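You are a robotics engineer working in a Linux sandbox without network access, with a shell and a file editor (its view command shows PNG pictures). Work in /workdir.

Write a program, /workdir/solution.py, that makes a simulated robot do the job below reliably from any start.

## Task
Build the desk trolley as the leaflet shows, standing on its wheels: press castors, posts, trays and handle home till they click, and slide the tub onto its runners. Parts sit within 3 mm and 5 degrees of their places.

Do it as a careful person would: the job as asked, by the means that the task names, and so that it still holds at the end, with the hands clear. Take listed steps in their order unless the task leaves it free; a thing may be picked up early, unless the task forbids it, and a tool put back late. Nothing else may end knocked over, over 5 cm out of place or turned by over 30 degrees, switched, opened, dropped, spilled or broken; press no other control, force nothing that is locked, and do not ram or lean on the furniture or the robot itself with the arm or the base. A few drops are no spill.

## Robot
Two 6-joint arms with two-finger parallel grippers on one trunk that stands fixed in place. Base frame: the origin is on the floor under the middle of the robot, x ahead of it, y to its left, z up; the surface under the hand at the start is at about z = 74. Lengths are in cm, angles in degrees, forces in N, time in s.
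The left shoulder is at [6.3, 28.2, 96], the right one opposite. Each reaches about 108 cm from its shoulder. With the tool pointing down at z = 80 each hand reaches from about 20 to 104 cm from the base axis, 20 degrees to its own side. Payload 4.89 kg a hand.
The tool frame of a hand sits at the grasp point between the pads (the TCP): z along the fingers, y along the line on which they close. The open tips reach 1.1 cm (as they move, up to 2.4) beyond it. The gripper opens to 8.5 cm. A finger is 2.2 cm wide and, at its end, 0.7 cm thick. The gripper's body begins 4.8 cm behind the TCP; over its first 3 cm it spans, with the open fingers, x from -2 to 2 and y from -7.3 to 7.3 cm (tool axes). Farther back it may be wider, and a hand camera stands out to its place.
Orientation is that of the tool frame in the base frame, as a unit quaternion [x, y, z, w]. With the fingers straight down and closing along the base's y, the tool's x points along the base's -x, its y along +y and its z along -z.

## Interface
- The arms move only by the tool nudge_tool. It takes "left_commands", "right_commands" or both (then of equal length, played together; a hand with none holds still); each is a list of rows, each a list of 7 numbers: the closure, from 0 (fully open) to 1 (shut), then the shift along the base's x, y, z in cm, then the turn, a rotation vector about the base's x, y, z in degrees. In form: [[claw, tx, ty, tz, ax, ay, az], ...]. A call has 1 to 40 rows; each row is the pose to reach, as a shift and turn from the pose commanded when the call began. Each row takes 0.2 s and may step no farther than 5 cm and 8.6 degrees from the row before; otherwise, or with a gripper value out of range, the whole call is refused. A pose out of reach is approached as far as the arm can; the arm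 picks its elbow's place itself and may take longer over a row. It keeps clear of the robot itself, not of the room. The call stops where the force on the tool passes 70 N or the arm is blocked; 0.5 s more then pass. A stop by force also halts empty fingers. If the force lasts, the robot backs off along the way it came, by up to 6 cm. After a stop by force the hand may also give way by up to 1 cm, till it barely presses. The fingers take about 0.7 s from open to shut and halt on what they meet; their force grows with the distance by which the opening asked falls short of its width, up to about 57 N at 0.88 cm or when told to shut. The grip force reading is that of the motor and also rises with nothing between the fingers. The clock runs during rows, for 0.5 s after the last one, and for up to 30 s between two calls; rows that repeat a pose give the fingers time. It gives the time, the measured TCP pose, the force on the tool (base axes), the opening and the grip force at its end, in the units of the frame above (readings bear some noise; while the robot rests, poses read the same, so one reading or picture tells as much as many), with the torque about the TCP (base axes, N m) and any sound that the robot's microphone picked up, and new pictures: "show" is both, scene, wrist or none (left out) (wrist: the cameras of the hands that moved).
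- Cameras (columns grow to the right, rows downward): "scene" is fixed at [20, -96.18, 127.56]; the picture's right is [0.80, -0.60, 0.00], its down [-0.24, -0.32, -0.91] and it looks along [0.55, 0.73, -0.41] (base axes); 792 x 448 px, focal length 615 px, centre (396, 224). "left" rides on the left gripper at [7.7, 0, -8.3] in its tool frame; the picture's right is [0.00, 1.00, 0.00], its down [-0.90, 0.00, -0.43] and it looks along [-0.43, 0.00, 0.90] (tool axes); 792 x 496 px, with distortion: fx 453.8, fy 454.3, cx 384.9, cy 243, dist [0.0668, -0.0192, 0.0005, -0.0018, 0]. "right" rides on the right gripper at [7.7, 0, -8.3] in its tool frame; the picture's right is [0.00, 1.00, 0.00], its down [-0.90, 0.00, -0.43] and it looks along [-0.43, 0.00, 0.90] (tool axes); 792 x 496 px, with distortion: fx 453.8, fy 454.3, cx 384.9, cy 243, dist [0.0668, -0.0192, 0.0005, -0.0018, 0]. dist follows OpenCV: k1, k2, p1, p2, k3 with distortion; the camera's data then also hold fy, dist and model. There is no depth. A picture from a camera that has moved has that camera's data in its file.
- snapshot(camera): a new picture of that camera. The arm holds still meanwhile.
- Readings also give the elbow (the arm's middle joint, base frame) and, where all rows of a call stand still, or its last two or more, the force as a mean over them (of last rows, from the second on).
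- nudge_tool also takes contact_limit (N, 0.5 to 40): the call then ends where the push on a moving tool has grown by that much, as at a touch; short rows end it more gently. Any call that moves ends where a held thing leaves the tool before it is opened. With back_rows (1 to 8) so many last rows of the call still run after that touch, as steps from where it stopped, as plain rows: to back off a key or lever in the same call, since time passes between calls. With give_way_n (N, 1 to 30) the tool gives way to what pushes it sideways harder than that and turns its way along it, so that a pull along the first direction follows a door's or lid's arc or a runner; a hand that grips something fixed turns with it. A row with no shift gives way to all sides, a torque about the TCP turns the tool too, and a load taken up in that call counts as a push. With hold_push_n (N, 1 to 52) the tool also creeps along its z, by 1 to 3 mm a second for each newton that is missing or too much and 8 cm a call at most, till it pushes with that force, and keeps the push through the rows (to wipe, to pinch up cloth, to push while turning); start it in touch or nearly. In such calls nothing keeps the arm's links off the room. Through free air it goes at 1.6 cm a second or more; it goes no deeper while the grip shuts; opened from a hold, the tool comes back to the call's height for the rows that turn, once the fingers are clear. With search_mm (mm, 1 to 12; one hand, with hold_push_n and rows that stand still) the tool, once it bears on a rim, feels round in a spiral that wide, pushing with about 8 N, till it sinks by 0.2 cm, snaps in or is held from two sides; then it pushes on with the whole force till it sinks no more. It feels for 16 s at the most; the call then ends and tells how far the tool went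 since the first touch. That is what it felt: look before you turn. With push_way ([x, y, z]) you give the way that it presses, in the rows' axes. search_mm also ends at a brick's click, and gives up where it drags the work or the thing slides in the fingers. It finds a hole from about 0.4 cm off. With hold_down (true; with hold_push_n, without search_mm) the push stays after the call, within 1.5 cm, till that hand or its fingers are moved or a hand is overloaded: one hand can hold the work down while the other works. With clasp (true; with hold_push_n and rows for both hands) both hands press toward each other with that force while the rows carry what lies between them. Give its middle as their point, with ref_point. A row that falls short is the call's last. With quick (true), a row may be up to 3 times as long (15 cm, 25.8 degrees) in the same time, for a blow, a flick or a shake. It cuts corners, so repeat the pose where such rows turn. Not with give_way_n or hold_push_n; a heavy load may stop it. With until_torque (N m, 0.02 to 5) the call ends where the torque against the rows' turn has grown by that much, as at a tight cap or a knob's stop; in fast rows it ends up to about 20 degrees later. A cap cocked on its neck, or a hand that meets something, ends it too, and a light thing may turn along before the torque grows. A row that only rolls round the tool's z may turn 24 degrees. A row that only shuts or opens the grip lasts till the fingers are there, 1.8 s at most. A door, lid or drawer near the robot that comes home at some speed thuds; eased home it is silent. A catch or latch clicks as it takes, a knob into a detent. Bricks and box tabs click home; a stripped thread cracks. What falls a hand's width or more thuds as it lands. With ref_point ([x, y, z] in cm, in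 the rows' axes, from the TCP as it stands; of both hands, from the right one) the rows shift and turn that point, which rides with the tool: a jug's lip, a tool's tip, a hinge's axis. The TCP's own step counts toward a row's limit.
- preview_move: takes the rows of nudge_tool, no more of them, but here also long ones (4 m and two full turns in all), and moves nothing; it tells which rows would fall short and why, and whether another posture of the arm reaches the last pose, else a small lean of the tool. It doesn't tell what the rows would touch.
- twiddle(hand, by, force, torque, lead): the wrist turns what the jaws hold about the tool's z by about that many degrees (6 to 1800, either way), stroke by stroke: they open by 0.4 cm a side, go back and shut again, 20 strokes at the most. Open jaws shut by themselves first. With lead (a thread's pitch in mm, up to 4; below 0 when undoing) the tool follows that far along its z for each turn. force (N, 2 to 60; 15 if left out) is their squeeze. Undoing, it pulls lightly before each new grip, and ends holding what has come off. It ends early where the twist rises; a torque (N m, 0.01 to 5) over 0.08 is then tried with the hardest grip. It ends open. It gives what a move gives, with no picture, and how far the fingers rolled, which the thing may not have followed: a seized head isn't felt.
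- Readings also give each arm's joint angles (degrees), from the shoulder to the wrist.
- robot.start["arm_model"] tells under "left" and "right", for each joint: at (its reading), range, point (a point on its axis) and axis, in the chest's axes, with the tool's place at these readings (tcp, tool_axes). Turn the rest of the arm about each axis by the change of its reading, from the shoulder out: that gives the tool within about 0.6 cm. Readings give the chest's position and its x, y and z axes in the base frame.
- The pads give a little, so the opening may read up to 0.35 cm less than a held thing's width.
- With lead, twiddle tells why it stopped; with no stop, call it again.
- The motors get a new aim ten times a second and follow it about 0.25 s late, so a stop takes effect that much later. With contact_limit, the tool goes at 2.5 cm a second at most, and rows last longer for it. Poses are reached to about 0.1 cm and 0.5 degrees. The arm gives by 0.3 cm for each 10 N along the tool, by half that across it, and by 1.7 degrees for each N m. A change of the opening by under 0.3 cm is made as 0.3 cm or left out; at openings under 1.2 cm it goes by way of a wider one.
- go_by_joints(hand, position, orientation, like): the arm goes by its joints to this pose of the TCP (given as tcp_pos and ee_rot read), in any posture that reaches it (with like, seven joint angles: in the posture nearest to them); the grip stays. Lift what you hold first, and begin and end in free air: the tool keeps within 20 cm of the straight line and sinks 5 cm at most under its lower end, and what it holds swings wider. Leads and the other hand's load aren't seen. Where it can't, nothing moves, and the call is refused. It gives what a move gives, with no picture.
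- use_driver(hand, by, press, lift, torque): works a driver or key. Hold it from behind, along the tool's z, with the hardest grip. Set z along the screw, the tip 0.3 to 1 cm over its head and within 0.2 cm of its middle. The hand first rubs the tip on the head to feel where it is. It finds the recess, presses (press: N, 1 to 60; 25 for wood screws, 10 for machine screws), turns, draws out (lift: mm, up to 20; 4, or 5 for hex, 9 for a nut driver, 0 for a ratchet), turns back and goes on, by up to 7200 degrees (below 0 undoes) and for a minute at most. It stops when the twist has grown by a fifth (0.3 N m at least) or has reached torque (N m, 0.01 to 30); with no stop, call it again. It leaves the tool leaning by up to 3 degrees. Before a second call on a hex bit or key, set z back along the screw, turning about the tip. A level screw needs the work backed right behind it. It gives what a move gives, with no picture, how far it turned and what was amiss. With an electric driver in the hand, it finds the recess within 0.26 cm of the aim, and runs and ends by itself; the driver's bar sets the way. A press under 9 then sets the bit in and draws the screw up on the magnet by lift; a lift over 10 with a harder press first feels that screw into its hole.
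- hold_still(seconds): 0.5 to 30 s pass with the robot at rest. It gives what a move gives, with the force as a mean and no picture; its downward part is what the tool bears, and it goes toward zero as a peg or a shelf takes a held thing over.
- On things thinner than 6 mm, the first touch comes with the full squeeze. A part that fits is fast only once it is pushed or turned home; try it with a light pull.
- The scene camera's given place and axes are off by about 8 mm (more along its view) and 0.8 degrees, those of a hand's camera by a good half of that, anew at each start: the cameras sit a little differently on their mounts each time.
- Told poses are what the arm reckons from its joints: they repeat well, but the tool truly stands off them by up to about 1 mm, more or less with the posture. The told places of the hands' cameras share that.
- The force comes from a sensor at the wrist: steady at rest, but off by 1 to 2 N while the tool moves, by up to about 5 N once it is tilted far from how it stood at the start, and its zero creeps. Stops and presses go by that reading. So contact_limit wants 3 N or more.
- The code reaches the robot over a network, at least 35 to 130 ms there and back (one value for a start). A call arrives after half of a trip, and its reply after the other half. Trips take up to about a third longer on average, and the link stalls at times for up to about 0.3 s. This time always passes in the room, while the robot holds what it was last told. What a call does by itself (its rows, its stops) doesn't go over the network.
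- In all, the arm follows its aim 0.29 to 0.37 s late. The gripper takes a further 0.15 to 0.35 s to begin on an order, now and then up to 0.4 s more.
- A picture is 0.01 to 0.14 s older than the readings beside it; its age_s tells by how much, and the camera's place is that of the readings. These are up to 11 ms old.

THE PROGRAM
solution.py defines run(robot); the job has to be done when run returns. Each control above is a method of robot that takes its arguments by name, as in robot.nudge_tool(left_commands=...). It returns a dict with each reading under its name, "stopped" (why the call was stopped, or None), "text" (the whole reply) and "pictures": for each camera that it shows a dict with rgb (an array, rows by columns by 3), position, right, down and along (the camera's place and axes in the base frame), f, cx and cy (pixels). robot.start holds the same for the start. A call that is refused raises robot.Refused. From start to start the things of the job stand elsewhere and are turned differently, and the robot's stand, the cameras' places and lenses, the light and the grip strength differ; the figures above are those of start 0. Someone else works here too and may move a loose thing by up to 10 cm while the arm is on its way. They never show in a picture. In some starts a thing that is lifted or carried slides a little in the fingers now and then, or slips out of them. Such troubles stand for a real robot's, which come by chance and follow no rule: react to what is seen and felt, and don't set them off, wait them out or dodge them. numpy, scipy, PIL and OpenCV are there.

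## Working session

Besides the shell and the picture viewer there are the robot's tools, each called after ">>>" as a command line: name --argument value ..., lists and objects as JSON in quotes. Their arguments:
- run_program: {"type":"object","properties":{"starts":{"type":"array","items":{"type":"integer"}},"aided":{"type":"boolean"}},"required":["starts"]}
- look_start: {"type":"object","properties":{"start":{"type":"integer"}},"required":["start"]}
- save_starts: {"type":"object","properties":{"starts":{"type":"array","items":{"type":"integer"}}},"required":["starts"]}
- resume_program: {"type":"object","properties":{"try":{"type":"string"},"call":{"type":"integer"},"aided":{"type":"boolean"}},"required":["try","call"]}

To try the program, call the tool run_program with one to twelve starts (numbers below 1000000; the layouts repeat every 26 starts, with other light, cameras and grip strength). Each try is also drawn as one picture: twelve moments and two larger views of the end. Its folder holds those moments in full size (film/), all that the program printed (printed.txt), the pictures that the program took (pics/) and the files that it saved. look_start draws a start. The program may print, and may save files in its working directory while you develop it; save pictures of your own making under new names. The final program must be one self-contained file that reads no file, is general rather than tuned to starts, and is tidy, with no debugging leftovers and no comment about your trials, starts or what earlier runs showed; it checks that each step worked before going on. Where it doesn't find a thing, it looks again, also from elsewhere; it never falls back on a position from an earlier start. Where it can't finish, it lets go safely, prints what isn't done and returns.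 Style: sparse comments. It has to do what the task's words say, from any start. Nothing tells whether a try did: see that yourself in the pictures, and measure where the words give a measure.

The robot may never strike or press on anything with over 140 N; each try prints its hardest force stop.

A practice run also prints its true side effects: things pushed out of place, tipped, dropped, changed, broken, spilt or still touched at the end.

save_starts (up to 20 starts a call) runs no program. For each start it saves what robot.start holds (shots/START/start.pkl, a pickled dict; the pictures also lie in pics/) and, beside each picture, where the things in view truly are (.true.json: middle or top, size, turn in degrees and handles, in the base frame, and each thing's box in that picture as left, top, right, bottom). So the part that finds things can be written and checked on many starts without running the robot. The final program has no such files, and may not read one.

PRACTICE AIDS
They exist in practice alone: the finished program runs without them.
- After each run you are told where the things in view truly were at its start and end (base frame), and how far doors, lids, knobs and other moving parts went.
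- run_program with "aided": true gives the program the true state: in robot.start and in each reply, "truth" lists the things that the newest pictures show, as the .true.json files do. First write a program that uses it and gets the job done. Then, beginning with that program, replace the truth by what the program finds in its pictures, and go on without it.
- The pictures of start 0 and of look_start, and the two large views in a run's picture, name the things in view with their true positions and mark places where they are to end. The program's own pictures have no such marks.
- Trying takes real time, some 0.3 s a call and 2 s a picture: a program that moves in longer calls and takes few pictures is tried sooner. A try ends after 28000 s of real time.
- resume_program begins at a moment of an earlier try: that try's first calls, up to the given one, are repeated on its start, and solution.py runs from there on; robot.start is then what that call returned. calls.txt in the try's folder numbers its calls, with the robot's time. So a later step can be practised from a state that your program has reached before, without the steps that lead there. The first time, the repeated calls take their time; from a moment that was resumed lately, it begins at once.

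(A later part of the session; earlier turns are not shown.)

>>> run_program --starts '[362,363,364,365,366,367,368,369,370,371,372,373]'

```text
start 362: the program ran to its end; ended at 1450 s after 827 calls; force stops 0; side effects: none; picture: runs/072_start362/film.png
truly, at the start (base frame, cm): desk trolley base middle [76.5, -1.5, 75.3], turned -90.0 degrees; small hanging tub middle [65.2, -46.6, 75.8], turned -174.0 degrees; small castor middle [65.5, -4.9, 74.7], turned -74.0 degrees; small castor middle [59.2, -3.9, 74.7], turned -77.0 degrees; small castor middle [70.9, -31.7, 74.6], turned 98.0 degrees; small castor middle [62.6, -11.1, 74.7], turned 86.0 degrees; short post middle [61.3, 43.1, 79.5], turned -84.0 degrees; short post middle [61.8, 38.2, 79.5], turned -84.0 degrees; short post middle [62.3, 33.2, 79.5], turned -84.0 degrees; short post middle [62.8, 28.2, 79.5], turned -84.0 degrees; desk trolley shelf middle [89.7, 28.2, 75.3], turned 134.0 degrees; desk trolley top middle [85.4, -31.3, 75.8], turned -93.0 degrees; small push handle middle [67.6, 19.3, 78.3], turned -87.0 degrees; short post middle [66.7, 43.7, 79.5], turned -84.0 degrees; short post middle [67.2, 38.7, 79.5], turned -84.0 degrees; short post middle [67.7, 33.7, 79.5], turned -84.0 degrees
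truly, at the end (base frame, cm): desk trolley base middle [74.4, 1.5, 80.4], turned 92.0 degrees; small hanging tub middle [74.4, 1.5, 97.0], turned -88.0 degrees; small castor middle [80.3, -7.6, 78.2], turned -17.0 degrees; small castor middle [68.9, -7.9, 78.2], turned -140.0 degrees; short post middle [68.4, 10.5, 95.5], turned 83.0 degrees; short post middle [79.8, 10.8, 95.5], turned 111.0 degrees; short post middle [68.4, 10.5, 85.4], turned -172.0 degrees; short post middle [79.8, 10.8, 85.4], turned 98.0 degrees; desk trolley shelf middle [74.4, 1.5, 90.5], turned 91.0 degrees; desk trolley top middle [74.4, 1.5, 100.1], turned -89.0 degrees; small push handle middle [74.6, -8.9, 104.4], turned -89.0 degrees; short post middle [68.9, -7.9, 95.5], turned 140.0 degrees; short post middle [80.3, -7.6, 95.5], turned 156.0 degrees; short post middle [68.9, -7.9, 85.4], turned 70.0 degrees; short post middle [80.3, -7.6, 85.4], turned -83.0 degrees; post block middle [64.8, 36.0, 74.9], turned -84.0 degrees
truly, parts that move: small castor hood turns from 0 (shut) to 360 (open) degrees: -0.1 at the start, -129.4 to 101.9 on the way, 9.6 at the end; small castor wheel turns from 0 (shut) to 360 (open) degrees: -20.7 at the start, -20.7 to -20.7 on the way, -20.7 at the end
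The trolley is built.

start 363: the program ran to its end; ended at 1453 s after 851 calls; force stops 0; side effects: none; picture: runs/072_start363/film.png
truly, at the start (base frame, cm): desk trolley base middle [86.5, -16.5, 75.3], turned -90.0 degrees; small hanging tub middle [76.7, -53.6, 75.8], turned 10.0 degrees; small castor middle [71.2, -20.8, 74.7], turned -144.0 degrees; small castor middle [98.4, -11.3, 74.7], turned -15.0 degrees; small castor middle [67.3, -24.7, 74.7], turned 133.0 degrees; small castor middle [96.8, -31.2, 74.7], turned -28.0 degrees; short post middle [76.3, 29.3, 79.5], turned -100.0 degrees; short post middle [75.5, 24.4, 79.5], turned -100.0 degrees; short post middle [74.6, 19.4, 79.5], turned -100.0 degrees; short post middle [73.8, 14.5, 79.5], turned -100.0 degrees; desk trolley shelf middle [98.9, 17.8, 75.3], turned -177.0 degrees; desk trolley top middle [100.5, -53.6, 75.8], turned -50.0 degrees; small push handle middle [72.4, -7.9, 75.7], turned 45.0 degrees; short post middle [81.6, 28.4, 79.5], turned -100.0 degrees; short post middle [80.8, 23.5, 79.5], turned -100.0 degrees; short post middle [80.0, 18.5, 79.5], turned -100.0 degrees
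truly, at the end (base frame, cm): desk trolley base middle [84.8, -16.1, 80.4], turned 91.0 degrees; small hanging tub middle [84.8, -16.1, 97.0], turned -89.0 degrees; small castor middle [78.9, -7.1, 78.2], turned 133.0 degrees; short post middle [78.9, -7.1, 95.5], turned 22.0 degrees; short post middle [90.7, -25.2, 95.5], turned -83.0 degrees; short post middle [78.9, -7.1, 85.4], turned -68.0 degrees; short post middle [79.3, -25.4, 85.4], turned 68.0 degrees; desk trolley shelf middle [84.8, -16.1, 90.5], turned 91.0 degrees; desk trolley top middle [84.8, -16.1, 100.1], turned -89.0 degrees; small push handle middle [85.0, -26.5, 104.4], turned -89.0 degrees; short post middle [90.3, -6.8, 95.5], turned 128.0 degrees; short post middle [79.3, -25.5, 95.5], turned 156.0 degrees; short post middle [90.3, -6.8, 85.4], turned -98.0 degrees; short post middle [90.7, -25.2, 85.3], turned -9.0 degrees; castor block middle [74.5, -37.0, 74.8], turned -90.0 degrees
The trolley is built.

start 364: the program ran to its end; ended at 1835 s after 1034 calls; force stops 0; side effects: none; picture: runs/072_start364/film.png
truly, at the start (base frame, cm): desk trolley base middle [81.5, -11.5, 75.3], turned -90.0 degrees; small hanging tub middle [68.2, -46.8, 75.8], turned -91.0 degrees; small castor middle [65.5, -22.8, 74.7], turned -5.0 degrees; small castor middle [68.9, -17.8, 74.7], turned -5.0 degrees; small castor middle [84.4, -33.4, 74.7], turned 143.0 degrees; small castor middle [63.6, -16.3, 74.7], turned -46.0 degrees; short post middle [64.3, 33.3, 79.5], turned -92.0 degrees; short post middle [64.1, 28.3, 79.5], turned -92.0 degrees; short post middle [63.9, 23.3, 79.5], turned -92.0 degrees; short post middle [63.7, 18.3, 79.5], turned -92.0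 degrees; desk trolley shelf middle [92.6, 27.0, 75.3], turned -26.0 degrees; desk trolley top middle [93.9, -50.8, 75.8], turned 162.0 degrees; small push handle middle [74.6, 7.1, 78.3], turned -94.0 degrees; short post middle [69.7, 33.1, 79.5], turned -92.0 degrees; short post middle [69.5, 28.1, 79.5], turned -92.0 degrees; short post middle [69.3, 23.1, 79.5], turned -92.0 degrees
truly, at the end (base frame, cm): desk trolley base middle [79.6, -12.2, 80.4], turned 88.0 degrees; small hanging tub middle [79.6, -12.2, 97.0], turned -92.0 degrees; small castor middle [74.2, -2.8, 78.2], turned 131.0 degrees; small castor middle [73.5, -21.2, 78.2], turned -10.0 degrees; short post middle [74.2, -2.8, 95.5], turned -113.0 degrees; short post middle [73.5, -21.2, 95.5], turned -83.0 degrees; short post middle [74.2, -2.8, 85.4], turned 87.0 degrees; short post middle [73.5, -21.2, 85.4], turned 71.0 degrees; desk trolley shelf middle [79.6, -12.2, 90.5], turned -92.0 degrees; desk trolley top middle [79.6, -12.2, 100.1], turned -92.0 degrees; small push handle middle [79.2, -22.6, 104.4], turned -92.0 degrees; short post middle [84.9, -21.6, 95.5], turned -93.0 degrees; short post middle [85.6, -3.2, 85.4], turned -18.0 degrees; short post middle [84.9, -21.6, 85.4], turned -164.0 degrees; castor block middle [69.5, -32.0, 74.8], turned -90.0 degrees; post block middle [66.8, 25.7, 74.9], turned -92.0 degrees
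the castor slipped out of the fingers
the top doesn't lie in its seat
the top didn't click home
the top didn't click home
the top didn't click home
The trolley is built.

start 365: the program ran to its end; ended at 1423 s after 837 calls; force stops 0; side effects: none; picture: runs/072_start365/film.png
truly, at the start (base frame, cm): desk trolley base middle [86.5, -11.5, 75.3], turned -90.0 degrees; small hanging tub middle [78.9, -60.9, 75.8], turned 1.0 degrees; small castor middle [74.2, -17.1, 74.7], turned -139.0 degrees; small castor middle [84.2, -47.3, 74.7], turned 51.0 degrees; small castor middle [82.9, -43.4, 74.7], turned -149.0 degrees; small castor middle [70.7, -10.1, 74.7], turned 41.0 degrees; short post middle [72.2, 31.8, 79.5], turned -80.0 degrees; short post middle [73.0, 26.9, 79.5], turned -80.0 degrees; short post middle [73.9, 22.0, 79.5], turned -80.0 degrees; short post middle [74.7, 17.0, 79.5], turned -80.0 degrees; desk trolley shelf middle [95.5, 31.6, 75.3], turned -105.0 degrees; desk trolley top middle [97.8, -44.2, 75.8], turned -81.0 degrees; small push handle middle [99.2, -0.3, 75.7], turned 176.0 degrees; short post middle [77.5, 32.7, 79.5], turned -80.0 degrees; short post middle [78.3, 27.8, 79.5], turned -80.0 degrees; short post middle [79.2, 22.9, 79.5], turned -80.0 degrees
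truly, at the end (base frame, cm): desk trolley base middle [83.4, -11.4, 80.4], turned 90.0 degrees; small hanging tub middle [83.4, -11.3, 97.0], turned 90.0 degrees; small castor middle [77.8, -2.2, 78.2], turned 129.0 degrees; small castor middle [77.7, -20.6, 78.2], turned -126.0 degrees; short post middle [77.8, -2.1, 95.5], turned 100.0 degrees; short post middle [89.1, -20.6, 95.5], turned -21.0 degrees; short post middle [77.8, -2.2, 85.4], turned -140.0 degrees; short post middle [77.7, -20.6, 85.4], turned -176.0 degrees; desk trolley shelf middle [83.4, -11.4, 90.5], turned -90.0 degrees; desk trolley top middle [83.5, -11.4, 100.1], turned -90.0 degrees; small push handle middle [83.4, -21.8, 104.4], turned -90.0 degrees; short post middle [77.7, -20.5, 95.5], turned 128.0 degrees; short post middle [89.1, -20.6, 85.4], turned -139.0 degrees; castor block middle [74.5, -32.0, 74.8], turned -90.0 degrees
truly, parts that move: small castor wheel turns from 0 (shut) to 360 (open) degrees: -0.4 at the start, -13.3 to 69.4 on the way, -13.3 at the end; small castor hood turns from 0 (shut) to 360 (open) degrees: 0 at the start, -109 to 119.1 on the way, -15.9 at the end; small castor hood turns from 0 (shut) to 360 (open) degrees: -20.5 at the start, -20.5 to -20.5 on the way, -20.5 at the end; small castor hood turns from 0 (shut) to 360 (open) degrees: -100.4 at the start, -100.4 to -100.4 on the way, -100.4 at the end; small castor hood turns from 0 (shut) to 360 (open) degrees: 115.9 at the start, 115.9 to 115.9 on the way, 115.9 at the end; small castor hood turns from 0 (shut) to 360 (open) degrees: 6.7 at the start, 6.7 to 6.7 on the way, 6.7 at the end; small castor hood turns from 0 (shut) to 360 (open) degrees: 116 at the start, 110.8 to 116.4 on the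 way, 110.8 at the end; small castor hood turns from 0 (shut) to 360 (open) degrees: 3.6 at the start, 2.7 to 3.6 on the way, 2.7 at the end
the post slipped out of the fingers
The trolley is built.

start 366: the program ran to its end; ended at 1641 s after 837 calls; force stops 0; side effects: none; picture: runs/072_start366/film.png
truly, at the start (base frame, cm): desk trolley base middle [86.5, -21.5, 75.3], turned -90.0 degrees; small hanging tub middle [73.9, -60.9, 75.8], turned 111.0 degrees; small castor middle [85.5, -45.8, 74.7], turned 86.0 degrees; small castor middle [72.9, -15.9, 74.7], turned -122.0 degrees; small castor middle [68.6, -31.7, 74.7], turned 49.0 degrees; short post middle [70.9, 20.6, 79.5], turned -95.0 degrees; short post middle [70.4, 15.6, 79.5], turned -95.0 degrees; short post middle [70.0, 10.7, 79.5], turned -95.0 degrees; short post middle [69.5, 5.7, 79.5], turned -95.0 degrees; desk trolley shelf middle [93.0, 21.5, 75.3], turned -101.0 degrees; desk trolley top middle [95.1, -52.9, 75.8], turned 90.0 degrees; small push handle middle [79.9, -4.2, 76.0], turned 110.0 degrees; short post middle [76.2, 20.1, 79.5], turned -95.0 degrees; short post middle [75.8, 15.2, 79.5], turned -95.0 degrees; short post middle [75.4, 10.2, 79.5], turned -95.0 degrees; short post middle [74.9, 5.2, 79.5], turned -95.0 degrees
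truly, at the end (base frame, cm): desk trolley base middle [84.6, -21.8, 80.4], turned 90.0 degrees; small hanging tub middle [84.7, -21.9, 97.0], turned -90.0 degrees; small castor middle [79.0, -31.0, 78.2], turned -123.0 degrees; small castor middle [78.9, -12.6, 78.2], turned 133.0 degrees; short post middle [78.9, -12.6, 95.5], turned -18.0 degrees; short post middle [79.0, -31.0, 95.5], turned 99.0 degrees; short post middle [78.9, -12.6, 85.4], turned 102.0 degrees; short post middle [79.0, -31.0, 85.4], turned -155.0 degrees; desk trolley shelf middle [84.6, -21.8, 90.5], turned -90.0 degrees; desk trolley top middle [84.6, -21.8, 100.1], turned -89.0 degrees; small push handle middle [84.7, -32.2, 104.4], turned -89.0 degrees; short post middle [90.3, -12.5, 95.5], turned -138.0 degrees; short post middle [90.4, -30.9, 95.5], turned -20.0 degrees; short post middle [90.3, -12.6, 85.4], turned 86.0 degrees; short post middle [90.4, -31.0, 85.4], turned 38.0 degrees; castor block middle [74.5, -42.0, 74.8], turned -90.0 degrees
truly, parts that move: small castor wheel turns from 0 (shut) to 360 (open) degrees: -1 at the start, -1 to -1 on the way, -1 at the end; small castor hood turns from 0 (shut) to 360 (open) degrees: -106.1 at the start, -167.9 to 109.8 on the way, 96.5 at the end
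there is no room for the fingers at the castor
The trolley is built.

start 367: the program ran to its end; ended at 3044 s after 1696 calls; force stops 0; side effects: none; picture: runs/072_start367/film.png
truly, at the start (base frame, cm): desk trolley base middle [81.5, -6.5, 75.3], turned -90.0 degrees; small hanging tub middle [69.8, -50.0, 75.8], turned 84.0 degrees; small castor middle [63.5, -6.1, 74.7], turned 136.0 degrees; small castor middle [69.2, -17.7, 74.7], turned -13.0 degrees; short post middle [66.6, 38.8, 79.5], turned -96.0 degrees; short post middle [66.1, 33.8, 79.5], turned -96.0 degrees; short post middle [65.5, 28.9, 79.5], turned -96.0 degrees; short post middle [64.9, 23.9, 79.5], turned -96.0 degrees; desk trolley shelf middle [91.0, 33.7, 75.3], turned -139.0 degrees; desk trolley top middle [92.1, -41.1, 75.8], turned -17.0 degrees; small push handle middle [95.2, 1.0, 75.7], turned 163.0 degrees; short post middle [72.0, 38.2, 79.5], turned -96.0 degrees; short post middle [71.4, 33.2, 79.5], turned -96.0 degrees; short post middle [70.9, 28.3, 79.5], turned -96.0 degrees; short post middle [70.3, 23.3, 79.5], turned -96.0 degrees; castor block middle [69.5, -27.0, 74.8], turned -90.0 degrees
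truly, at the end (base frame, cm): desk trolley base middle [79.2, -5.8, 80.4], turned 93.0 degrees; small hanging tub middle [69.8, -50.0, 75.8], turned 84.0 degrees; small castor middle [85.3, -14.7, 78.2], turned -36.0 degrees; small castor middle [73.9, -15.2, 78.2], turned -138.0 degrees; small castor middle [73.0, 3.1, 78.2], turned 139.0 degrees; short post middle [73.0, 3.1, 95.5], turned 29.0 degrees; short post middle [85.3, -14.7, 95.5], turned -14.0 degrees; short post middle [73.0, 3.1, 85.4], turned -22.0 degrees; short post middle [73.9, -15.2, 85.4], turned 174.0 degrees; desk trolley shelf middle [79.2, -5.8, 90.5], turned -87.0 degrees; desk trolley top middle [92.1, -46.4, 75.8], turned -63.0 degrees; small push handle middle [93.7, -25.2, 75.7], turned 88.0 degrees; short post middle [84.4, 3.7, 95.5], turned -111.0 degrees; short post middle [73.9, -15.1, 95.5], turned 132.0 degrees; short post middle [84.4, 3.7, 85.4], turned -3.0 degrees; post block middle [68.6, 30.7, 74.9], turned -96.0 degrees
truly, parts that move: small castor wheel turns from 0 (shut) to 360 (open) degrees: -1 at the start, -239.7 to 93.6 on the way, -189.5 at the end; small castor hood turns from 0 (shut) to 360 (open) degrees: 0 at the start, -216.1 to 100.5 on the way, -214.6 at the end; small castor wheel turns from 0 (shut) to 360 (open) degrees: 1 at the start, 1 to 1 on the way, 1 at the end; small castor wheel turns from 0 (shut) to 360 (open) degrees: -1 at the start, -1 to -1 on the way, -1 at the end; small castor hood turns from 0 (shut) to 360 (open) degrees: 100.5 at the start, 100.5 to 100.5 on the way, 100.5 at the end; small castor hood turns from 0 (shut) to 360 (open) degrees: 18 at the start, 18 to 18 on the way, 18 at the end; small castor hood turns from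 0 (shut) to 360 (open) degrees: 11.9 at the start, 11.9 to 11.9 on the way, 11.9 at the end; small castor hood turns from 0 (shut) to 360 (open) degrees: 91.6 at the start, 91.6 to 91.6 on the way, 91.6 at the end
the castor doesn't go into its place
the castor doesn't go into its place
the top doesn't go into its place
the top doesn't go into its place
the top doesn't go into its place
the top doesn't go into its place
the fingers missed the top
the top doesn't go into its place
the top doesn't go into its place
Not done: 1 x top, 1 x handle, 1 x tub

start 368: the program ran to its end; ended at 1337 s after 777 calls; force stops 0; side effects: none; picture: runs/072_start368/film.png
truly, at the start (base frame, cm): desk trolley base middle [76.5, -1.5, 75.3], turned -90.0 degrees; small hanging tub middle [69.4, -39.2, 75.8], turned 93.0 degrees; small castor middle [58.8, 4.9, 74.7], turned -106.0 degrees; small castor middle [76.0, -18.6, 74.7], turned 54.0 degrees; small castor middle [91.6, -7.5, 74.7], turned 40.0 degrees; small castor middle [58.3, -4.7, 74.7], turned 152.0 degrees; short post middle [59.6, 39.0, 79.5], turned -87.0 degrees; short post middle [59.8, 34.0, 79.5], turned -87.0 degrees; short post middle [60.1, 29.0, 79.5], turned -87.0 degrees; short post middle [60.3, 24.0, 79.5], turned -87.0 degrees; desk trolley shelf middle [84.4, 31.8, 75.3], turned 38.0 degrees; desk trolley top middle [86.9, -33.7, 75.8], turned -92.0 degrees; small push handle middle [66.5, 13.5, 78.3], turned -90.0 degrees; short post middle [65.0, 39.2, 79.5], turned -87.0 degrees; short post middle [65.2, 34.2, 79.5], turned -87.0 degrees; short post middle [65.5, 29.2, 79.5], turned -87.0 degrees
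truly, at the end (base frame, cm): desk trolley base middle [74.6, -2.0, 80.4], turned 90.0 degrees; small hanging tub middle [74.6, -1.9, 97.0], turned -90.0 degrees; small castor middle [80.4, -11.2, 78.2], turned -34.0 degrees; small castor middle [69.0, -11.2, 78.2], turned -130.0 degrees; short post middle [68.9, 7.2, 95.5], turned 81.0 degrees; short post middle [69.0, -11.2, 95.5], turned 32.0 degrees; short post middle [68.9, 7.2, 85.4], turned 1.0 degrees; short post middle [69.0, -11.2, 85.4], turned -72.0 degrees; desk trolley shelf middle [74.6, -2.0, 90.5], turned -90.0 degrees; desk trolley top middle [74.6, -2.0, 100.1], turned -90.0 degrees; small push handle middle [74.7, -12.4, 104.4], turned -90.0 degrees; short post middle [80.4, -11.2, 95.5], turned 139.0 degrees; short post middle [80.4, -11.2, 85.4], turned -116.0 degrees; post block middle [62.6, 31.6, 74.9], turned -87.0 degrees; castor block middle [64.5, -22.0, 74.8], turned -90.0 degrees
The trolley is built.

start 369: the program ran to its end; ended at 1570 s after 907 calls; force stops 0; side effects: none; picture: runs/072_start369/film.png
truly, at the start (base frame, cm): 
truly, at the end (base frame, cm): desk trolley base middle [79.1, -6.1, 80.4], turned 90.0 degrees; small hanging tub middle [79.0, -6.0, 97.0], turned 91.0 degrees; small castor middle [73.3, 3.0, 78.2], turned 142.0 degrees; small castor middle [73.5, -15.4, 78.2], turned -126.0 degrees; short post middle [73.3, 3.0, 95.5], turned 94.0 degrees; short post middle [84.9, -15.3, 95.5], turned 139.0 degrees; short post middle [73.3, 3.0, 85.4], turned -41.0 degrees; short post middle [73.5, -15.4, 85.4], turned -175.0 degrees; desk trolley shelf middle [79.1, -6.1, 90.5], turned 90.0 degrees; desk trolley top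 middle [79.1, -6.1, 100.1], turned -89.0 degrees; small push handle middle [79.2, -16.5, 104.4], turned -89.0 degrees; short post middle [84.7, 3.1, 95.5], turned 95.0 degrees; short post middle [73.5, -15.4, 95.5], turned 154.0 degrees; short post middle [84.7, 3.1, 85.4], turned 95.0 degrees; short post middle [84.9, -15.3, 85.4], turned 16.0 degrees; post block middle [70.0, 28.3, 74.9], turned -88.0 degrees
the fingers missed the castor
The trolley is built.

start 370: the program ran to its end; ended at 1398 s after 829 calls; force stops 0; side effects: none; picture: runs/072_start370/film.png
truly, at the start (base frame, cm): desk trolley base middle [86.5, -6.5, 75.3], turned -90.0 degrees; small hanging tub middle [80.6, -48.2, 75.8], turned -99.0 degrees; small castor middle [88.3, -32.4, 74.7], turned 53.0 degrees; small castor middle [101.0, -0.4, 74.7], turned -178.0 degrees; small castor middle [67.8, 2.0, 74.7], turned -177.0 degrees; small castor middle [70.3, -39.5, 74.7], turned -81.0 degrees; short post middle [71.2, 33.1, 79.5], turned -85.0 degrees; short post middle [71.6, 28.1, 79.5], turned -85.0 degrees; short post middle [72.0, 23.1, 79.5], turned -85.0 degrees; short post middle [72.4, 18.1, 79.5], turned -85.0 degrees; desk trolley shelf middle [96.4, 29.3, 75.3], turned -27.0 degrees; desk trolley top middle [101.1, -42.4, 75.8], turned -68.0 degrees; small push handle middle [67.0, -8.3, 75.7], turned 176.0 degrees; short post middle [76.6, 33.5, 79.5], turned -85.0 degrees; short post middle [77.0, 28.5, 79.5], turned -85.0 degrees; short post middle [77.4, 23.6, 79.5], turned -85.0 degrees
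truly, at the end (base frame, cm): desk trolley base middle [84.2, -8.1, 80.4], turned 91.0 degrees; small hanging tub middle [84.2, -8.0, 97.0], turned 91.0 degrees; small castor middle [78.7, -17.4, 78.2], turned -133.0 degrees; small castor middle [78.4, 1.0, 78.2], turned 133.0 degrees; short post middle [78.4, 1.0, 95.5], turned 97.0 degrees; short post middle [90.1, -17.2, 95.5], turned -67.0 degrees; short post middle [78.4, 1.0, 85.4], turned -68.0 degrees; short post middle [78.7, -17.4, 85.4], turned -8.0 degrees; desk trolley shelf middle [84.2, -8.1, 90.5], turned -89.0 degrees; desk trolley top middle [84.2, -8.1, 100.1], turned -89.0 degrees; small push handle middle [84.4, -18.5, 104.4], turned -89.0 degrees; short post middle [78.7, -17.4, 95.5], turned -161.0 degrees; short post middle [90.1, -17.2, 85.4], turned -24.0 degrees
truly, parts that move: small castor wheel turns from 0 (shut) to 360 (open) degrees: -0.4 at the start, -2.3 to 82.2 on the way, 79 at the end; small castor hood turns from 0 (shut) to 360 (open) degrees: 0 at the start, -156.5 to 99.9 on the way, -4.1 at the end; small castor hood turns from 0 (shut) to 360 (open) degrees: 103 at the start, 103 to 103 on the way, 103 at the end; small castor hood turns from 0 (shut) to 360 (open) degrees: -6.4 at the start, -6.4 to -6.4 on the way, -6.4 at the end; small castor hood turns from 0 (shut) to 360 (open) degrees: 101.8 at the start, 98.8 to 101.8 on the way, 98.8 at the end; small castor hood turns from 0 (shut) to 360 (open) degrees: -7.5 at the start, -7.5 to -7.5 on the way, -7.5 at the end; small castor hood turns from 0 (shut) to 360 (open) degrees: -11.2 at the start, -11.2 to -11.2 on the way, -11.2 at the end; small castor hood turns from 0 (shut) to 360 (open) degrees: 95.9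 at the start, 95.4 to 95.9 on the way, 95.4 at the end
The trolley is built.

start 371: the program ran to its end; ended at 1520 s after 840 calls; force stops 0; side effects: none; picture: runs/072_start371/film.png
truly, at the start (base frame, cm): desk trolley base middle [81.5, -6.5, 75.3], turned -90.0 degrees; small hanging tub middle [70.2, -48.2, 75.8], turned 65.0 degrees; small castor middle [66.2, -1.3, 74.7], turned -55.0 degrees; small castor middle [68.6, 4.2, 74.6], turned 99.0 degrees; small castor middle [78.3, -23.9, 74.7], turned 96.0 degrees; small castor middle [92.6, -6.7, 75.3], turned -164.0 degrees; short post middle [63.7, 35.4, 79.5], turned -85.0 degrees; short post middle [64.2, 30.5, 79.5], turned -85.0 degrees; short post middle [64.6, 25.5, 79.5], turned -85.0 degrees; short post middle [65.1, 20.5, 79.5], turned -85.0 degrees; desk trolley shelf middle [99.2, 21.8, 75.3], turned -5.0 degrees; desk trolley top middle [89.0, -39.6, 75.8], turned -86.0 degrees; small push handle middle [82.2, 14.8, 75.9], turned -168.0 degrees; short post middle [69.1, 35.9, 79.5], turned -85.0 degrees; short post middle [69.6, 30.9, 79.5], turned -85.0 degrees; short post middle [70.0, 26.0, 79.5], turned -85.0 degrees
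truly, at the end (base frame, cm): desk trolley base middle [79.5, -6.8, 80.4], turned 87.0 degrees; small hanging tub middle [79.5, -6.8, 97.0], turned 87.0 degrees; small castor middle [74.2, 2.6, 78.2], turned 128.0 degrees; small castor middle [73.3, -15.8, 78.2], turned -108.0 degrees; short post middle [74.2, 2.6, 95.5], turned 3.0 degrees; short post middle [73.3, -15.7, 95.5], turned -74.0 degrees; short post middle [74.2, 2.6, 85.4], turned 110.0 degrees; short post middle [73.3, -15.8, 85.4], turned 168.0 degrees; desk trolley shelf middle [79.5, -6.9, 90.5], turned 87.0 degrees; desk trolley top middle [79.5, -6.9, 100.1], turned -93.0 degrees; small push handle middle [78.9, -17.2, 104.4], turned -93.0 degrees; short post middle [85.6, 2.0, 95.5], turned 163.0 degrees; short post middle [84.7, -16.3, 95.5], turned 3.0 degrees; short post middle [85.6, 2.1, 85.4], turned -67.0 degrees; short post middle [84.7, -16.3, 85.4], turned 3.0 degrees; post block middle [67.1, 28.3, 74.9], turned -85.0 degrees
truly, parts that move: small castor wheel turns from 0 (shut) to 360 (open) degrees: -1 at the start, -14.9 to -1 on the way, -5.5 at the end; small castor hood turns from 0 (shut) to 360 (open) degrees: -99.6 at the start, -159.1 to 43.8 on the way, -34.3 at the end
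the fingers missed the castor
The trolley is built.

start 372: the program ran to its end; ended at 1454 s after 805 calls; force stops 0; side effects: none; picture: runs/072_start372/film.png
truly, at the start (base frame, cm): desk trolley base middle [86.5, -21.5, 75.3], turned -90.0 degrees; small hanging tub middle [77.9, -65.5, 75.8], turned 176.0 degrees; small castor middle [89.5, -37.1, 74.7], turned -84.0 degrees; small castor middle [67.9, -28.6, 74.7], turned -6.0 degrees; small castor middle [83.3, -34.7, 74.7], turned 160.0 degrees; short post middle [70.1, 17.5, 79.5], turned -92.0 degrees; short post middle [69.9, 12.5, 79.5], turned -92.0 degrees; short post middle [69.8, 7.5, 79.5], turned -92.0 degrees; short post middle [69.6, 2.5, 79.5], turned -92.0 degrees; desk trolley shelf middle [97.9, 17.9, 75.3], turned 7.0 degrees; desk trolley top middle [101.7, -54.3, 75.8], turned -14.0 degrees; small push handle middle [78.1, -6.0, 78.3], turned -89.0 degrees; short post middle [75.5, 17.3, 79.5], turned -92.0 degrees; short post middle [75.3, 12.3, 79.5], turned -92.0 degrees; short post middle [75.1, 7.3, 79.5], turned -92.0 degrees; short post middle [75.0, 2.3, 79.5], turned -92.0 degrees
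truly, at the end (base frame, cm): desk trolley base middle [84.3, -21.7, 80.4], turned 90.0 degrees; small hanging tub middle [84.2, -21.8, 97.0], turned 90.0 degrees; small castor middle [78.7, -12.4, 78.2], turned 139.0 degrees; small castor middle [78.6, -30.8, 78.2], turned -133.0 degrees; short post middle [78.7, -12.4, 95.5], turned -94.0 degrees; short post middle [78.6, -30.8, 95.5], turned 167.0 degrees; short post middle [78.7, -12.4, 85.4], turned 14.0 degrees; short post middle [78.6, -30.8, 85.4], turned -4.0 degrees; desk trolley shelf middle [84.3, -21.7, 90.5], turned -90.0 degrees; desk trolley top middle [84.3, -21.7, 100.1], turned -90.0 degrees; small push handle middle [84.3, -32.1, 104.4], turned -90.0 degrees; short post middle [90.1, -12.5, 95.5], turned 119.0 degrees; short post middle [90.0, -30.9, 95.5], turned 163.0 degrees; short post middle [90.1, -12.5, 85.4], turned 58.0 degrees; short post middle [90.0, -30.9, 85.4], turned 14.0 degrees; castor block middle [74.5, -42.0, 74.8], turned -90.0 degrees
truly, parts that move: small castor hood turns from 0 (shut) to 360 (open) degrees: -96.8 at the start, -143.1 to 104.1 on the way, 91.1 at the end; small castor wheel turns from 0 (shut) to 360 (open) degrees: 9.9 at the start, 9.9 to 9.9 on the way, 9.9 at the end
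The trolley is built.

start 373: the program ran to its end; ended at 1596 s after 874 calls; force stops 0; side effects: none; picture: runs/072_start373/film.png
truly, at the start (base frame, cm): desk trolley base middle [76.5, -6.5, 75.3], turned -90.0 degrees; small hanging tub middle [65.5, -45.9, 75.8], turned -122.0 degrees; small castor middle [86.1, -22.2, 75.3], turned -124.0 degrees; small castor middle [56.9, -26.7, 74.7], turned 112.0 degrees; small castor middle [65.1, -8.3, 74.7], turned 83.0 degrees; short post middle [60.0, 34.6, 79.5], turned -83.0 degrees; short post middle [60.7, 29.7, 79.5], turned -83.0 degrees; short post middle [61.3, 24.7, 79.5], turned -83.0 degrees; short post middle [62.0, 19.8, 79.5], turned -83.0 degrees; desk trolley shelf middle [82.9, 29.5, 75.3], turned 108.0 degrees; desk trolley top middle [85.5, -36.8, 75.8], turned -106.0 degrees; small push handle middle [61.8, 6.2, 76.0], turned 18.0 degrees; short post middle [65.4, 35.3, 79.5], turned -83.0 degrees; short post middle [66.0, 30.4, 79.5], turned -83.0 degrees; short post middle [66.7, 25.4, 79.5], turned -83.0 degrees; short post middle [67.3, 20.4, 79.5], turned -83.0 degrees
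truly, at the end (base frame, cm): desk trolley base middle [73.3, -8.9, 80.4], turned 90.0 degrees; small hanging tub middle [73.2, -8.9, 97.0], turned 91.0 degrees; small castor middle [67.5, 0.2, 78.2], turned 142.0 degrees; small castor middle [67.6, -18.2, 78.2], turned -31.0 degrees; small castor middle [79.0, -18.1, 78.2], turned -44.0 degrees; short post middle [67.5, 0.2, 95.5], turned -156.0 degrees; short post middle [67.6, -18.2, 95.5], turned -24.0 degrees; short post middle [67.5, 0.2, 85.4], turned -159.0 degrees; short post middle [67.6, -18.2, 85.4], turned -172.0 degrees; desk trolley shelf middle [73.3, -8.9, 90.5], turned -90.0 degrees; desk trolley top middle [73.3, -8.9, 100.1], turned -90.0 degrees; small push handle middle [73.3, -19.3, 104.4], turned -90.0 degrees; short post middle [79.0, -18.1, 95.5], turned -55.0 degrees; short post middle [78.9, 0.3, 85.4], turned 11.0 degrees; short post middle [79.0, -18.1, 85.4], turned -127.0 degrees; post block middle [63.6, 27.5, 74.9], turned -83.0 degrees
truly, parts that move: small castor wheel turns from 0 (shut) to 360 (open) degrees: 2.2 at the start, -4.2 to 73.1 on the way, 73.1 at the end; small castor hood turns from 0 (shut) to 360 (open) degrees: -3.3 at the start, -110.3 to 51.2 on the way, 50.1 at the end
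The trolley is built.
```

```bash
cd /workdir; sed -n '/== step 15/,$p' runs/072_start367/log.txt | grep -v take_stock | cut -c1-200 | head -90
```

```text
[889 p165 120s] == step 15 wall 1401
[889 p165 120s] mount_tray top 2
[889 p165 120s]    inspect -> top(91.97 -41.12 75.11 y-16.9 t0.0) pics [163, 164] scores [0.47, 0.7]
[897 p166 120s]    approach -> right top(91.96 -41.13 75.13 y-16.9 t0.1) G(w0.6 o3.0 c0.29) tool (90.26 -47.41 78.61 y163.2 t174.5) pics [165] scores [0.71]
[899 p166 120s]    close -> 0.65
[912 p169 123s]    measure -> top(78.75 -6.10 102.66 y-90.2 t0.9) base(78.60 -6.03 79.07 y-88.8 t0.1) hold [-0.24  6.59  3.31]  pics [166, 167, 168] scores [0.73, 0.7]
[916 p169 123s]    dip [ 0.09 -0.06  1.05] [-0.2 -0.3  7.6]
[917 p169 123s]    dip [ 0.03 -0.07  1.03] [-0.1  0.8  7.3]
[918 p169 123s]    dip [ 0.07 -0.04  1.01] [-0.1  0.2  6.9]
[919 p169 123s]    dip [ 0.08 -0.06  1.01] [-0.2  0.3  7.5]
[920 p169 123s]    dip [ 0.14 -0.02  1.03] [-1.   0.   7.3]
[921 p169 123s]    dip [ 0.08 -0.06  1.02] [-1.  -0.5  7.9]
[922 p169 123s]    dip [ 0.08 -0.08  1.03] [-0.7  0.   7.9]
[931 p172 125s]    measure -> top(78.63 -6.11 102.43 y-88.6 t1.0) base(78.64 -6.09 79.04 y-88.7 t0.1) hold [-0.29  6.5   3.47]  pics [169, 170, 171] scores [0.72, 0.64]
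[933 p172 125s]    dip [-0.01  0.01  1.  ] [-0.2 -0.3  7.4]
[934 p172 125s]    dip [-0.01 -0.02  1.06] [-0.5 -0.6  8. ]
[935 p172 125s]    dip [ 0.02 -0.    0.98] [-0.2 -0.3  6.9]
[936 p172 125s]    dip [-0.02  0.04  0.96] [-0.1  0.2  6.8]
[937 p172 125s]    dip [-0.01 -0.04  0.99] [-0.4 -0.8  7.4]
[938 p172 125s]    dip [-0.    0.01  1.02] [-0.8 -0.4  7.4]
[939 p172 125s]    dip [-0.02 -0.03  1.01] [-0.4 -0.2  6.2]
[948 p175 127s]    measure -> top(78.57 -6.07 102.48 y-89.2 t1.1) base(78.50 -6.00 79.10 y-88.7 t0.2) hold [-0.25  6.36  3.56]  pics [172, 173, 174] scores [0.67, 0.66]
[952 p175 127s]    dip [ 0.01 -0.02  0.96] [0.1 0.2 5.9]
[953 p175 127s]    dip [-0.03 -0.07  1.05] [-0.3  0.3  6.3]
[954 p175 127s]    dip [ 0.   -0.05  0.96] [-0.2  0.2  5.5]
[955 p175 127s]    dip [ 0.04 -0.02  0.92] [-0.2 -0.2  5.6]
[956 p175 127s]    dip [-0.02 -0.06  0.97] [0.  0.7 6.4]
[957 p175 127s]    dip [-0.   -0.02  1.04] [-0.5 -0.1  6.6]
[958 p175 127s]    dip [-0.01 -0.05  1.02] [-0.1 -0.5  5.8]
[972 p178 130s]    measure -> top(78.66 -5.88 102.69 y-88.8 t0.7) base(78.80 -6.21 79.05 y-88.6 t0.2) hold [-0.05  6.46  3.52]  pics [175, 176, 177] scores [0.69, 0.63]
[976 p178 130s]    dip [ 0.05 -0.05  1.02] [-0.2  0.8  7.9]
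[977 p178 130s]    dip [ 0.01 -0.05  1.04] [-0.5 -0.4  8.7]
[978 p178 130s]    dip [-0.   -0.07  1.01] [-0.3 -0.5  6.9]
[979 p178 130s]    dip [ 0.03 -0.05  0.9 ] [-0.5 -0.3  6.4]
[981 p178 130s]    dip [ 0.02 -0.07  0.69] [-0.1  0.5  2.9]
[983 p178 130s]    dip [ 0.04 -0.03  0.7 ] [0.5 0.5 2.7]
[985 p178 130s]    dip [-0.03 -0.08  0.68] [ 0.  -0.3  2.8]
[987 p178 130s] !! insert the top doesn't go into its place pics [175, 176, 177] scores [0.69, 0.63]
[987 p178 130s] recover
[994 p181 130s] put_aside right
[994 p181 131s] set_down right (88.80 -44.80 75.11 y-91.9 t0.1)
[998 p181 131s]    STOP row 12 (right hand): touch; the [82.33, -44.95, 78.78] [0.1, 0.8, -1.1]
[998 p181 131s]    relax (82.33 -44.95 78.78 y88.6 t173.7) [ 0.5 -0.2  0.4] False
[1032 p193 135s] mount_tray top 2
[1032 p193 135s]    inspect -> top(88.86 -45.01 75.08 y-91.7 t0.1) pics [192, 181, 187, 186] scores [0.76]
[1039 p194 135s]    approach -> right top(88.82 -45.11 75.15 y-91.6 t0.4) G(w0.6 o3.0 c0.29) tool (82.26 -44.75 78.68 y-91.3 t175.0) pics [193] scores [0.79]
[1041 p194 135s]    close -> 0.65
[1052 p197 138s]    measure -> top(78.99 -6.50 102.58 y-87.1 t0.4) base(78.93 -6.44 79.09 y-87.2 t0.3) hold [-0.14 -6.5   3.54]  pics [194, 195, 196] scores [0.75, 0.7]
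[1056 p197 138s]    dip [-0.07 -0.08  0.96] [0.2 0.  5.2]
[1057 p197 138s]    dip [-0.04 -0.03  0.96] [0.3 0.4 6. ]
[1058 p197 138s]    dip [-0.06 -0.07  0.97] [0.2 0.1 5.2]
[1059 p197 138s]    dip [-0.09 -0.01  0.94] [-0.5  0.5  5.9]
[1060 p197 138s]    dip [-0.07 -0.07  0.96] [0.5 0.8 5.6]
[1061 p197 138s]    dip [-0.03 -0.03  0.97] [0.3 0.7 5. ]
[1062 p197 138s]    dip [-0.06  0.    0.96] [0.5 0.4 5.7]
[1074 p200 140s]    measure -> top(78.91 -6.42 102.63 y-87.2 t0.2) base(78.92 -6.41 79.04 y-87.2 t0.2) hold [-0.27 -6.41  3.55]  pics [197, 198, 199] scores [0.71, 0.68]
[1076 p200 140s]    dip [-0.02 -0.02  0.98] [-0.5 -0.1  7.1]
[1077 p200 140s]    dip [-0.04  0.    0.94] [ 0.1 -0.2  6.2]
[1078 p200 140s]    dip [-0.04 -0.02  1.02] [0.3 0.2 6.5]
[1079 p200 140s]    dip [-0.05 -0.    1.  ] [-0.1  0.1  7.2]
[1080 p200 140s]    dip [-0.07 -0.05  0.98] [ 0.1 -0.1  7. ]
[1081 p200 140s]    dip [-0.02 -0.01  0.97] [-0.2  0.   6. ]
[1082 p200 140s]    dip [-0.05 -0.03  0.94] [-0.3 -0.3  6.5]
[1094 p203 142s]    measure -> top(78.95 -6.40 102.61 y-87.1 t0.2) base(79.05 -6.42 79.03 y-87.2 t0.2) hold [-0.28 -6.46  3.52]  pics [200, 201, 202] scores [0.71, 0.68]
[1098 p203 142s]    dip [ 0.09 -0.02  1.03] [-0.4 -0.6  7.2]
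[1099 p203 142s]    dip [ 0.03 -0.05  1.03] [-0.7 -0.3  7.8]
[1100 p203 142s]    dip [ 0.07 -0.05  1.03] [ 0.  -0.1  6.3]
[1101 p203 142s]    dip [ 0.06 -0.06  0.98] [-0.2  0.2  5.1]
[1102 p203 142s]    dip [ 0.07 -0.05  0.98] [0.1 0.4 5.4]
[1103 p203 142s]    dip [ 0.06 -0.01  0.99] [ 0.2 -0.1  6.4]
[1104 p203 142s]    dip [ 0.04 -0.04  1.05] [0.3 0.2 7.6]
[1112 p206 144s]    measure -> top(79.16 -6.49 102.47 y-86.8 t1.2) base(79.05 -6.36 79.04 y-87.0 t0.2) hold [-0.29 -6.44  3.62]  pics [203, 204, 205] scores [0.7, 0.68]
[1116 p206 145s]    dip [ 0.05 -0.04  0.98] [0.3 0.2 6.9]
[1117 p206 145s]    dip [ 0.08 -0.    1.  ] [ 0.6 -0.1  6.8]
[1118 p206 145s]    dip [ 0.07 -0.01  1.01] [0.  0.6 6.1]
[1119 p206 145s]    dip [ 0.07 -0.01  0.95] [0.7 0.3 6.3]
[1120 p206 145s]    dip [ 0.07 -0.01  0.97] [0.6 0.4 5.9]
[1121 p206 145s]    dip [ 0.09 -0.    0.97] [0.2 0.1 6.2]
[1122 p206 145s]    dip [ 0.1  -0.01  1.  ] [-0.1  0.1  7.2]
[1123 p206 145s] !! insert the top doesn't go into its place pics [203, 204, 205] scores [0.7, 0.68]
[1123 p206 145s] recover
[1130 p209 146s] put_aside right
[1130 p209 146s] set_down right (88.79 -44.80 75.15 y-91.6 t0.4)
[1134 p209 146s]    STOP row 12 (right hand): touch; the [82.36, -44.61, 78.7] [-1.2, 1.0, -1.6]
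[1134 p209 146s]    relax (82.36 -44.61 78.70 y-91.6 t175.1) [ 0.4 -0.1  0.4] False
[1167 p221 150s] mount_tray top 2
[1167 p221 150s]    inspect -> top(88.85 -44.87 75.11 y-91.7 t0.4) pics [220, 209, 215, 214] scores [0.77]
[1173 p222 150s]    approach -> right top(88.81 -45.35 75.25 y-91.7 t1.4) G(w0.6 o3.0 c0.16) tool (82.36 -45.54 78.88 y-92.0 t169.8) pics [221] scores [0.74]
[1175 p222 150s]    close -> 0.65
[1186 p225 153s]    measure -> top(79.26 -5.96 102.46 y-87.1 t0.7) base(79.21 -6.41 79.06 y-87.2 t0.1) hold [-0.24 -6.5   3.78]  pics [222, 223, 224] scores [0.73, 0.66]
```

```bash
cd /workdir; sed -n '/== step 15/,/== step 16/p' runs/072_start364/log.txt | cut -c1-220 | head -70
```

```text
[628 p110 110s] == step 15 wall 1159
[628 p110 110s] mount_tray top 2
[628 p110 110s]    inspect -> top(93.89 -50.85 75.11 y162.1 t0.0) pics [108, 109] scores [0.71, 0.71]
[635 p111 110s]    approach -> right top(93.88 -50.79 75.15 y162.0 t0.3) G(w0.6 o3.0 c0.16) tool (95.59 -44.51 78.67 y162.0 t170.5) pics [110] scores [0.81]
[637 p111 110s]    close -> 0.63
[648 p114 113s]    measure -> top(79.03 -12.01 102.59 y-90.3 t0.5) base(78.89 -12.13 79.12 y-90.6 t0.1) hold [ 0.38 -6.56  3.56]  pics [111, 112, 113] scores [0.69, 0.74]
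[652 p114 113s]    dip [ 0.06 -0.04  0.76] [-0.6  0.1  2.3]
[654 p114 113s]    dip [ 0.05 -0.01  0.71] [ 0.1 -0.4  2.2]
[656 p114 113s]    dip [ 0.07 -0.03  0.73] [-0.6 -0.5  2.1]
[657 p114 113s]    insert -> [ 0.07 -0.14  0.34] [-1.5  0.5  5. ] tool (72.40 -12.44 103.21 y-90.4 t170.9)
[657 p114 113s]    relax (72.40 -12.44 103.21 y-90.4 t170.9) [-1.5  0.5  5. ] False
[665 p116 114s] !! lay_in the top doesn't lie in its seat pics [114, 115] scores [0.62, 0.67]
[665 p116 114s] recover
[697 p128 118s]    take_stock -> base(79.06 -12.35 79.12 y-91.0 t0.1) top(79.10 -12.32 99.92 y-90.8 t2.8) tub(68.23 -46.83 74.05 y89.5 t0.0) handle(74.62 8.29 75.89 y-94.2 t0.2) 3 0
[697 p128 118s] mount_tray top 2
[697 p128 118s] poke top(79.10 -12.32 99.92 y-90.8 t2.8) [0.   0.   0.55]
[707 p129 118s]    approach -> right top(79.13 -12.30 99.91 y-90.8 t2.8) G(w0.0 o0.0 c0.00) tool (79.04 -12.11 103.58 y89.5 t176.7) pics [128] scores [0.79]
[719 p129 118s]    relax (79.09 -12.11 102.55 y89.4 t175.9) [-1.8 -1.  54.6] False
[721 p129 118s] !! poke the top didn't click home pics [128] scores [0.79]
[721 p129 118s] recover
[747 p141 121s]    take_stock -> base(79.16 -12.28 79.09 y-91.1 t0.1) top(79.24 -12.25 99.92 y-90.8 t2.8) tub(68.21 -46.85 74.07 y89.4 t0.1) handle(74.64 8.29 75.88 y-94.2 t0.2) 3 0
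[747 p141 121s] mount_tray top 2
[747 p141 121s] poke top(79.24 -12.25 99.92 y-90.8 t2.8) [0.   0.   0.55]
[755 p142 122s]    approach -> right top(79.23 -12.23 99.85 y-90.8 t2.8) G(w0.0 o0.0 c0.00) tool (79.11 -12.06 103.46 y104.3 t176.9) pics [141] scores [0.83]
[767 p142 122s]    relax (79.15 -12.00 102.56 y104.2 t175.8) [-1.2 -1.  55.1] False
[769 p142 122s] !! poke the top didn't click home pics [141] scores [0.83]
[769 p142 122s] recover
[797 p154 125s]    take_stock -> base(79.28 -12.18 79.13 y-91.2 t0.1) top(79.32 -12.16 99.92 y-91.0 t2.8) tub(68.20 -46.82 74.07 y89.5 t0.1) handle(74.64 8.28 75.88 y-94.2 t0.2) 3 0
[797 p154 125s] mount_tray top 2
[797 p154 125s] poke top(79.32 -12.16 99.92 y-91.0 t2.8) [0.   0.   0.55]
[805 p155 125s]    approach -> right top(79.37 -12.14 99.85 y-90.9 t2.7) G(w0.0 o0.0 c0.00) tool (79.28 -12.04 103.45 y-45.9 t177.5) pics [154] scores [0.77]
[817 p155 125s]    relax (79.36 -11.99 102.54 y-46.0 t176.4) [-0.8 -0.8 58. ] False
[819 p155 125s] !! poke the top didn't click home pics [154] scores [0.77]
[819 p155 125s] recover
[845 p167 128s]    take_stock -> base(79.41 -12.13 79.11 y-91.4 t0.1) top(79.47 -12.18 99.84 y-92.0 t2.7) tub(68.21 -46.81 74.09 y89.4 t0.0) handle(74.66 8.28 75.88 y-94.1 t0.2) 3 0
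[845 p167 128s] mount_tray top 2
[845 p167 128s] poke top(79.47 -12.18 99.84 y-92.0 t2.7) [0.   0.   0.55]
[853 p168 128s]    approach -> right top(79.49 -12.13 99.61 y-91.3 t2.7) G(w0.0 o0.0 c0.00) tool (79.35 -11.99 103.22 y-61.1 t177.2) pics [167] scores [0.61]
[861 p168 128s]    heard: snap
[861 p168 128s]    relax (79.38 -11.95 102.11 y-61.5 t177.5) [ 0.8 -0.3 28.9] True
[863 p168 128s] == step 16 wall 1470
```

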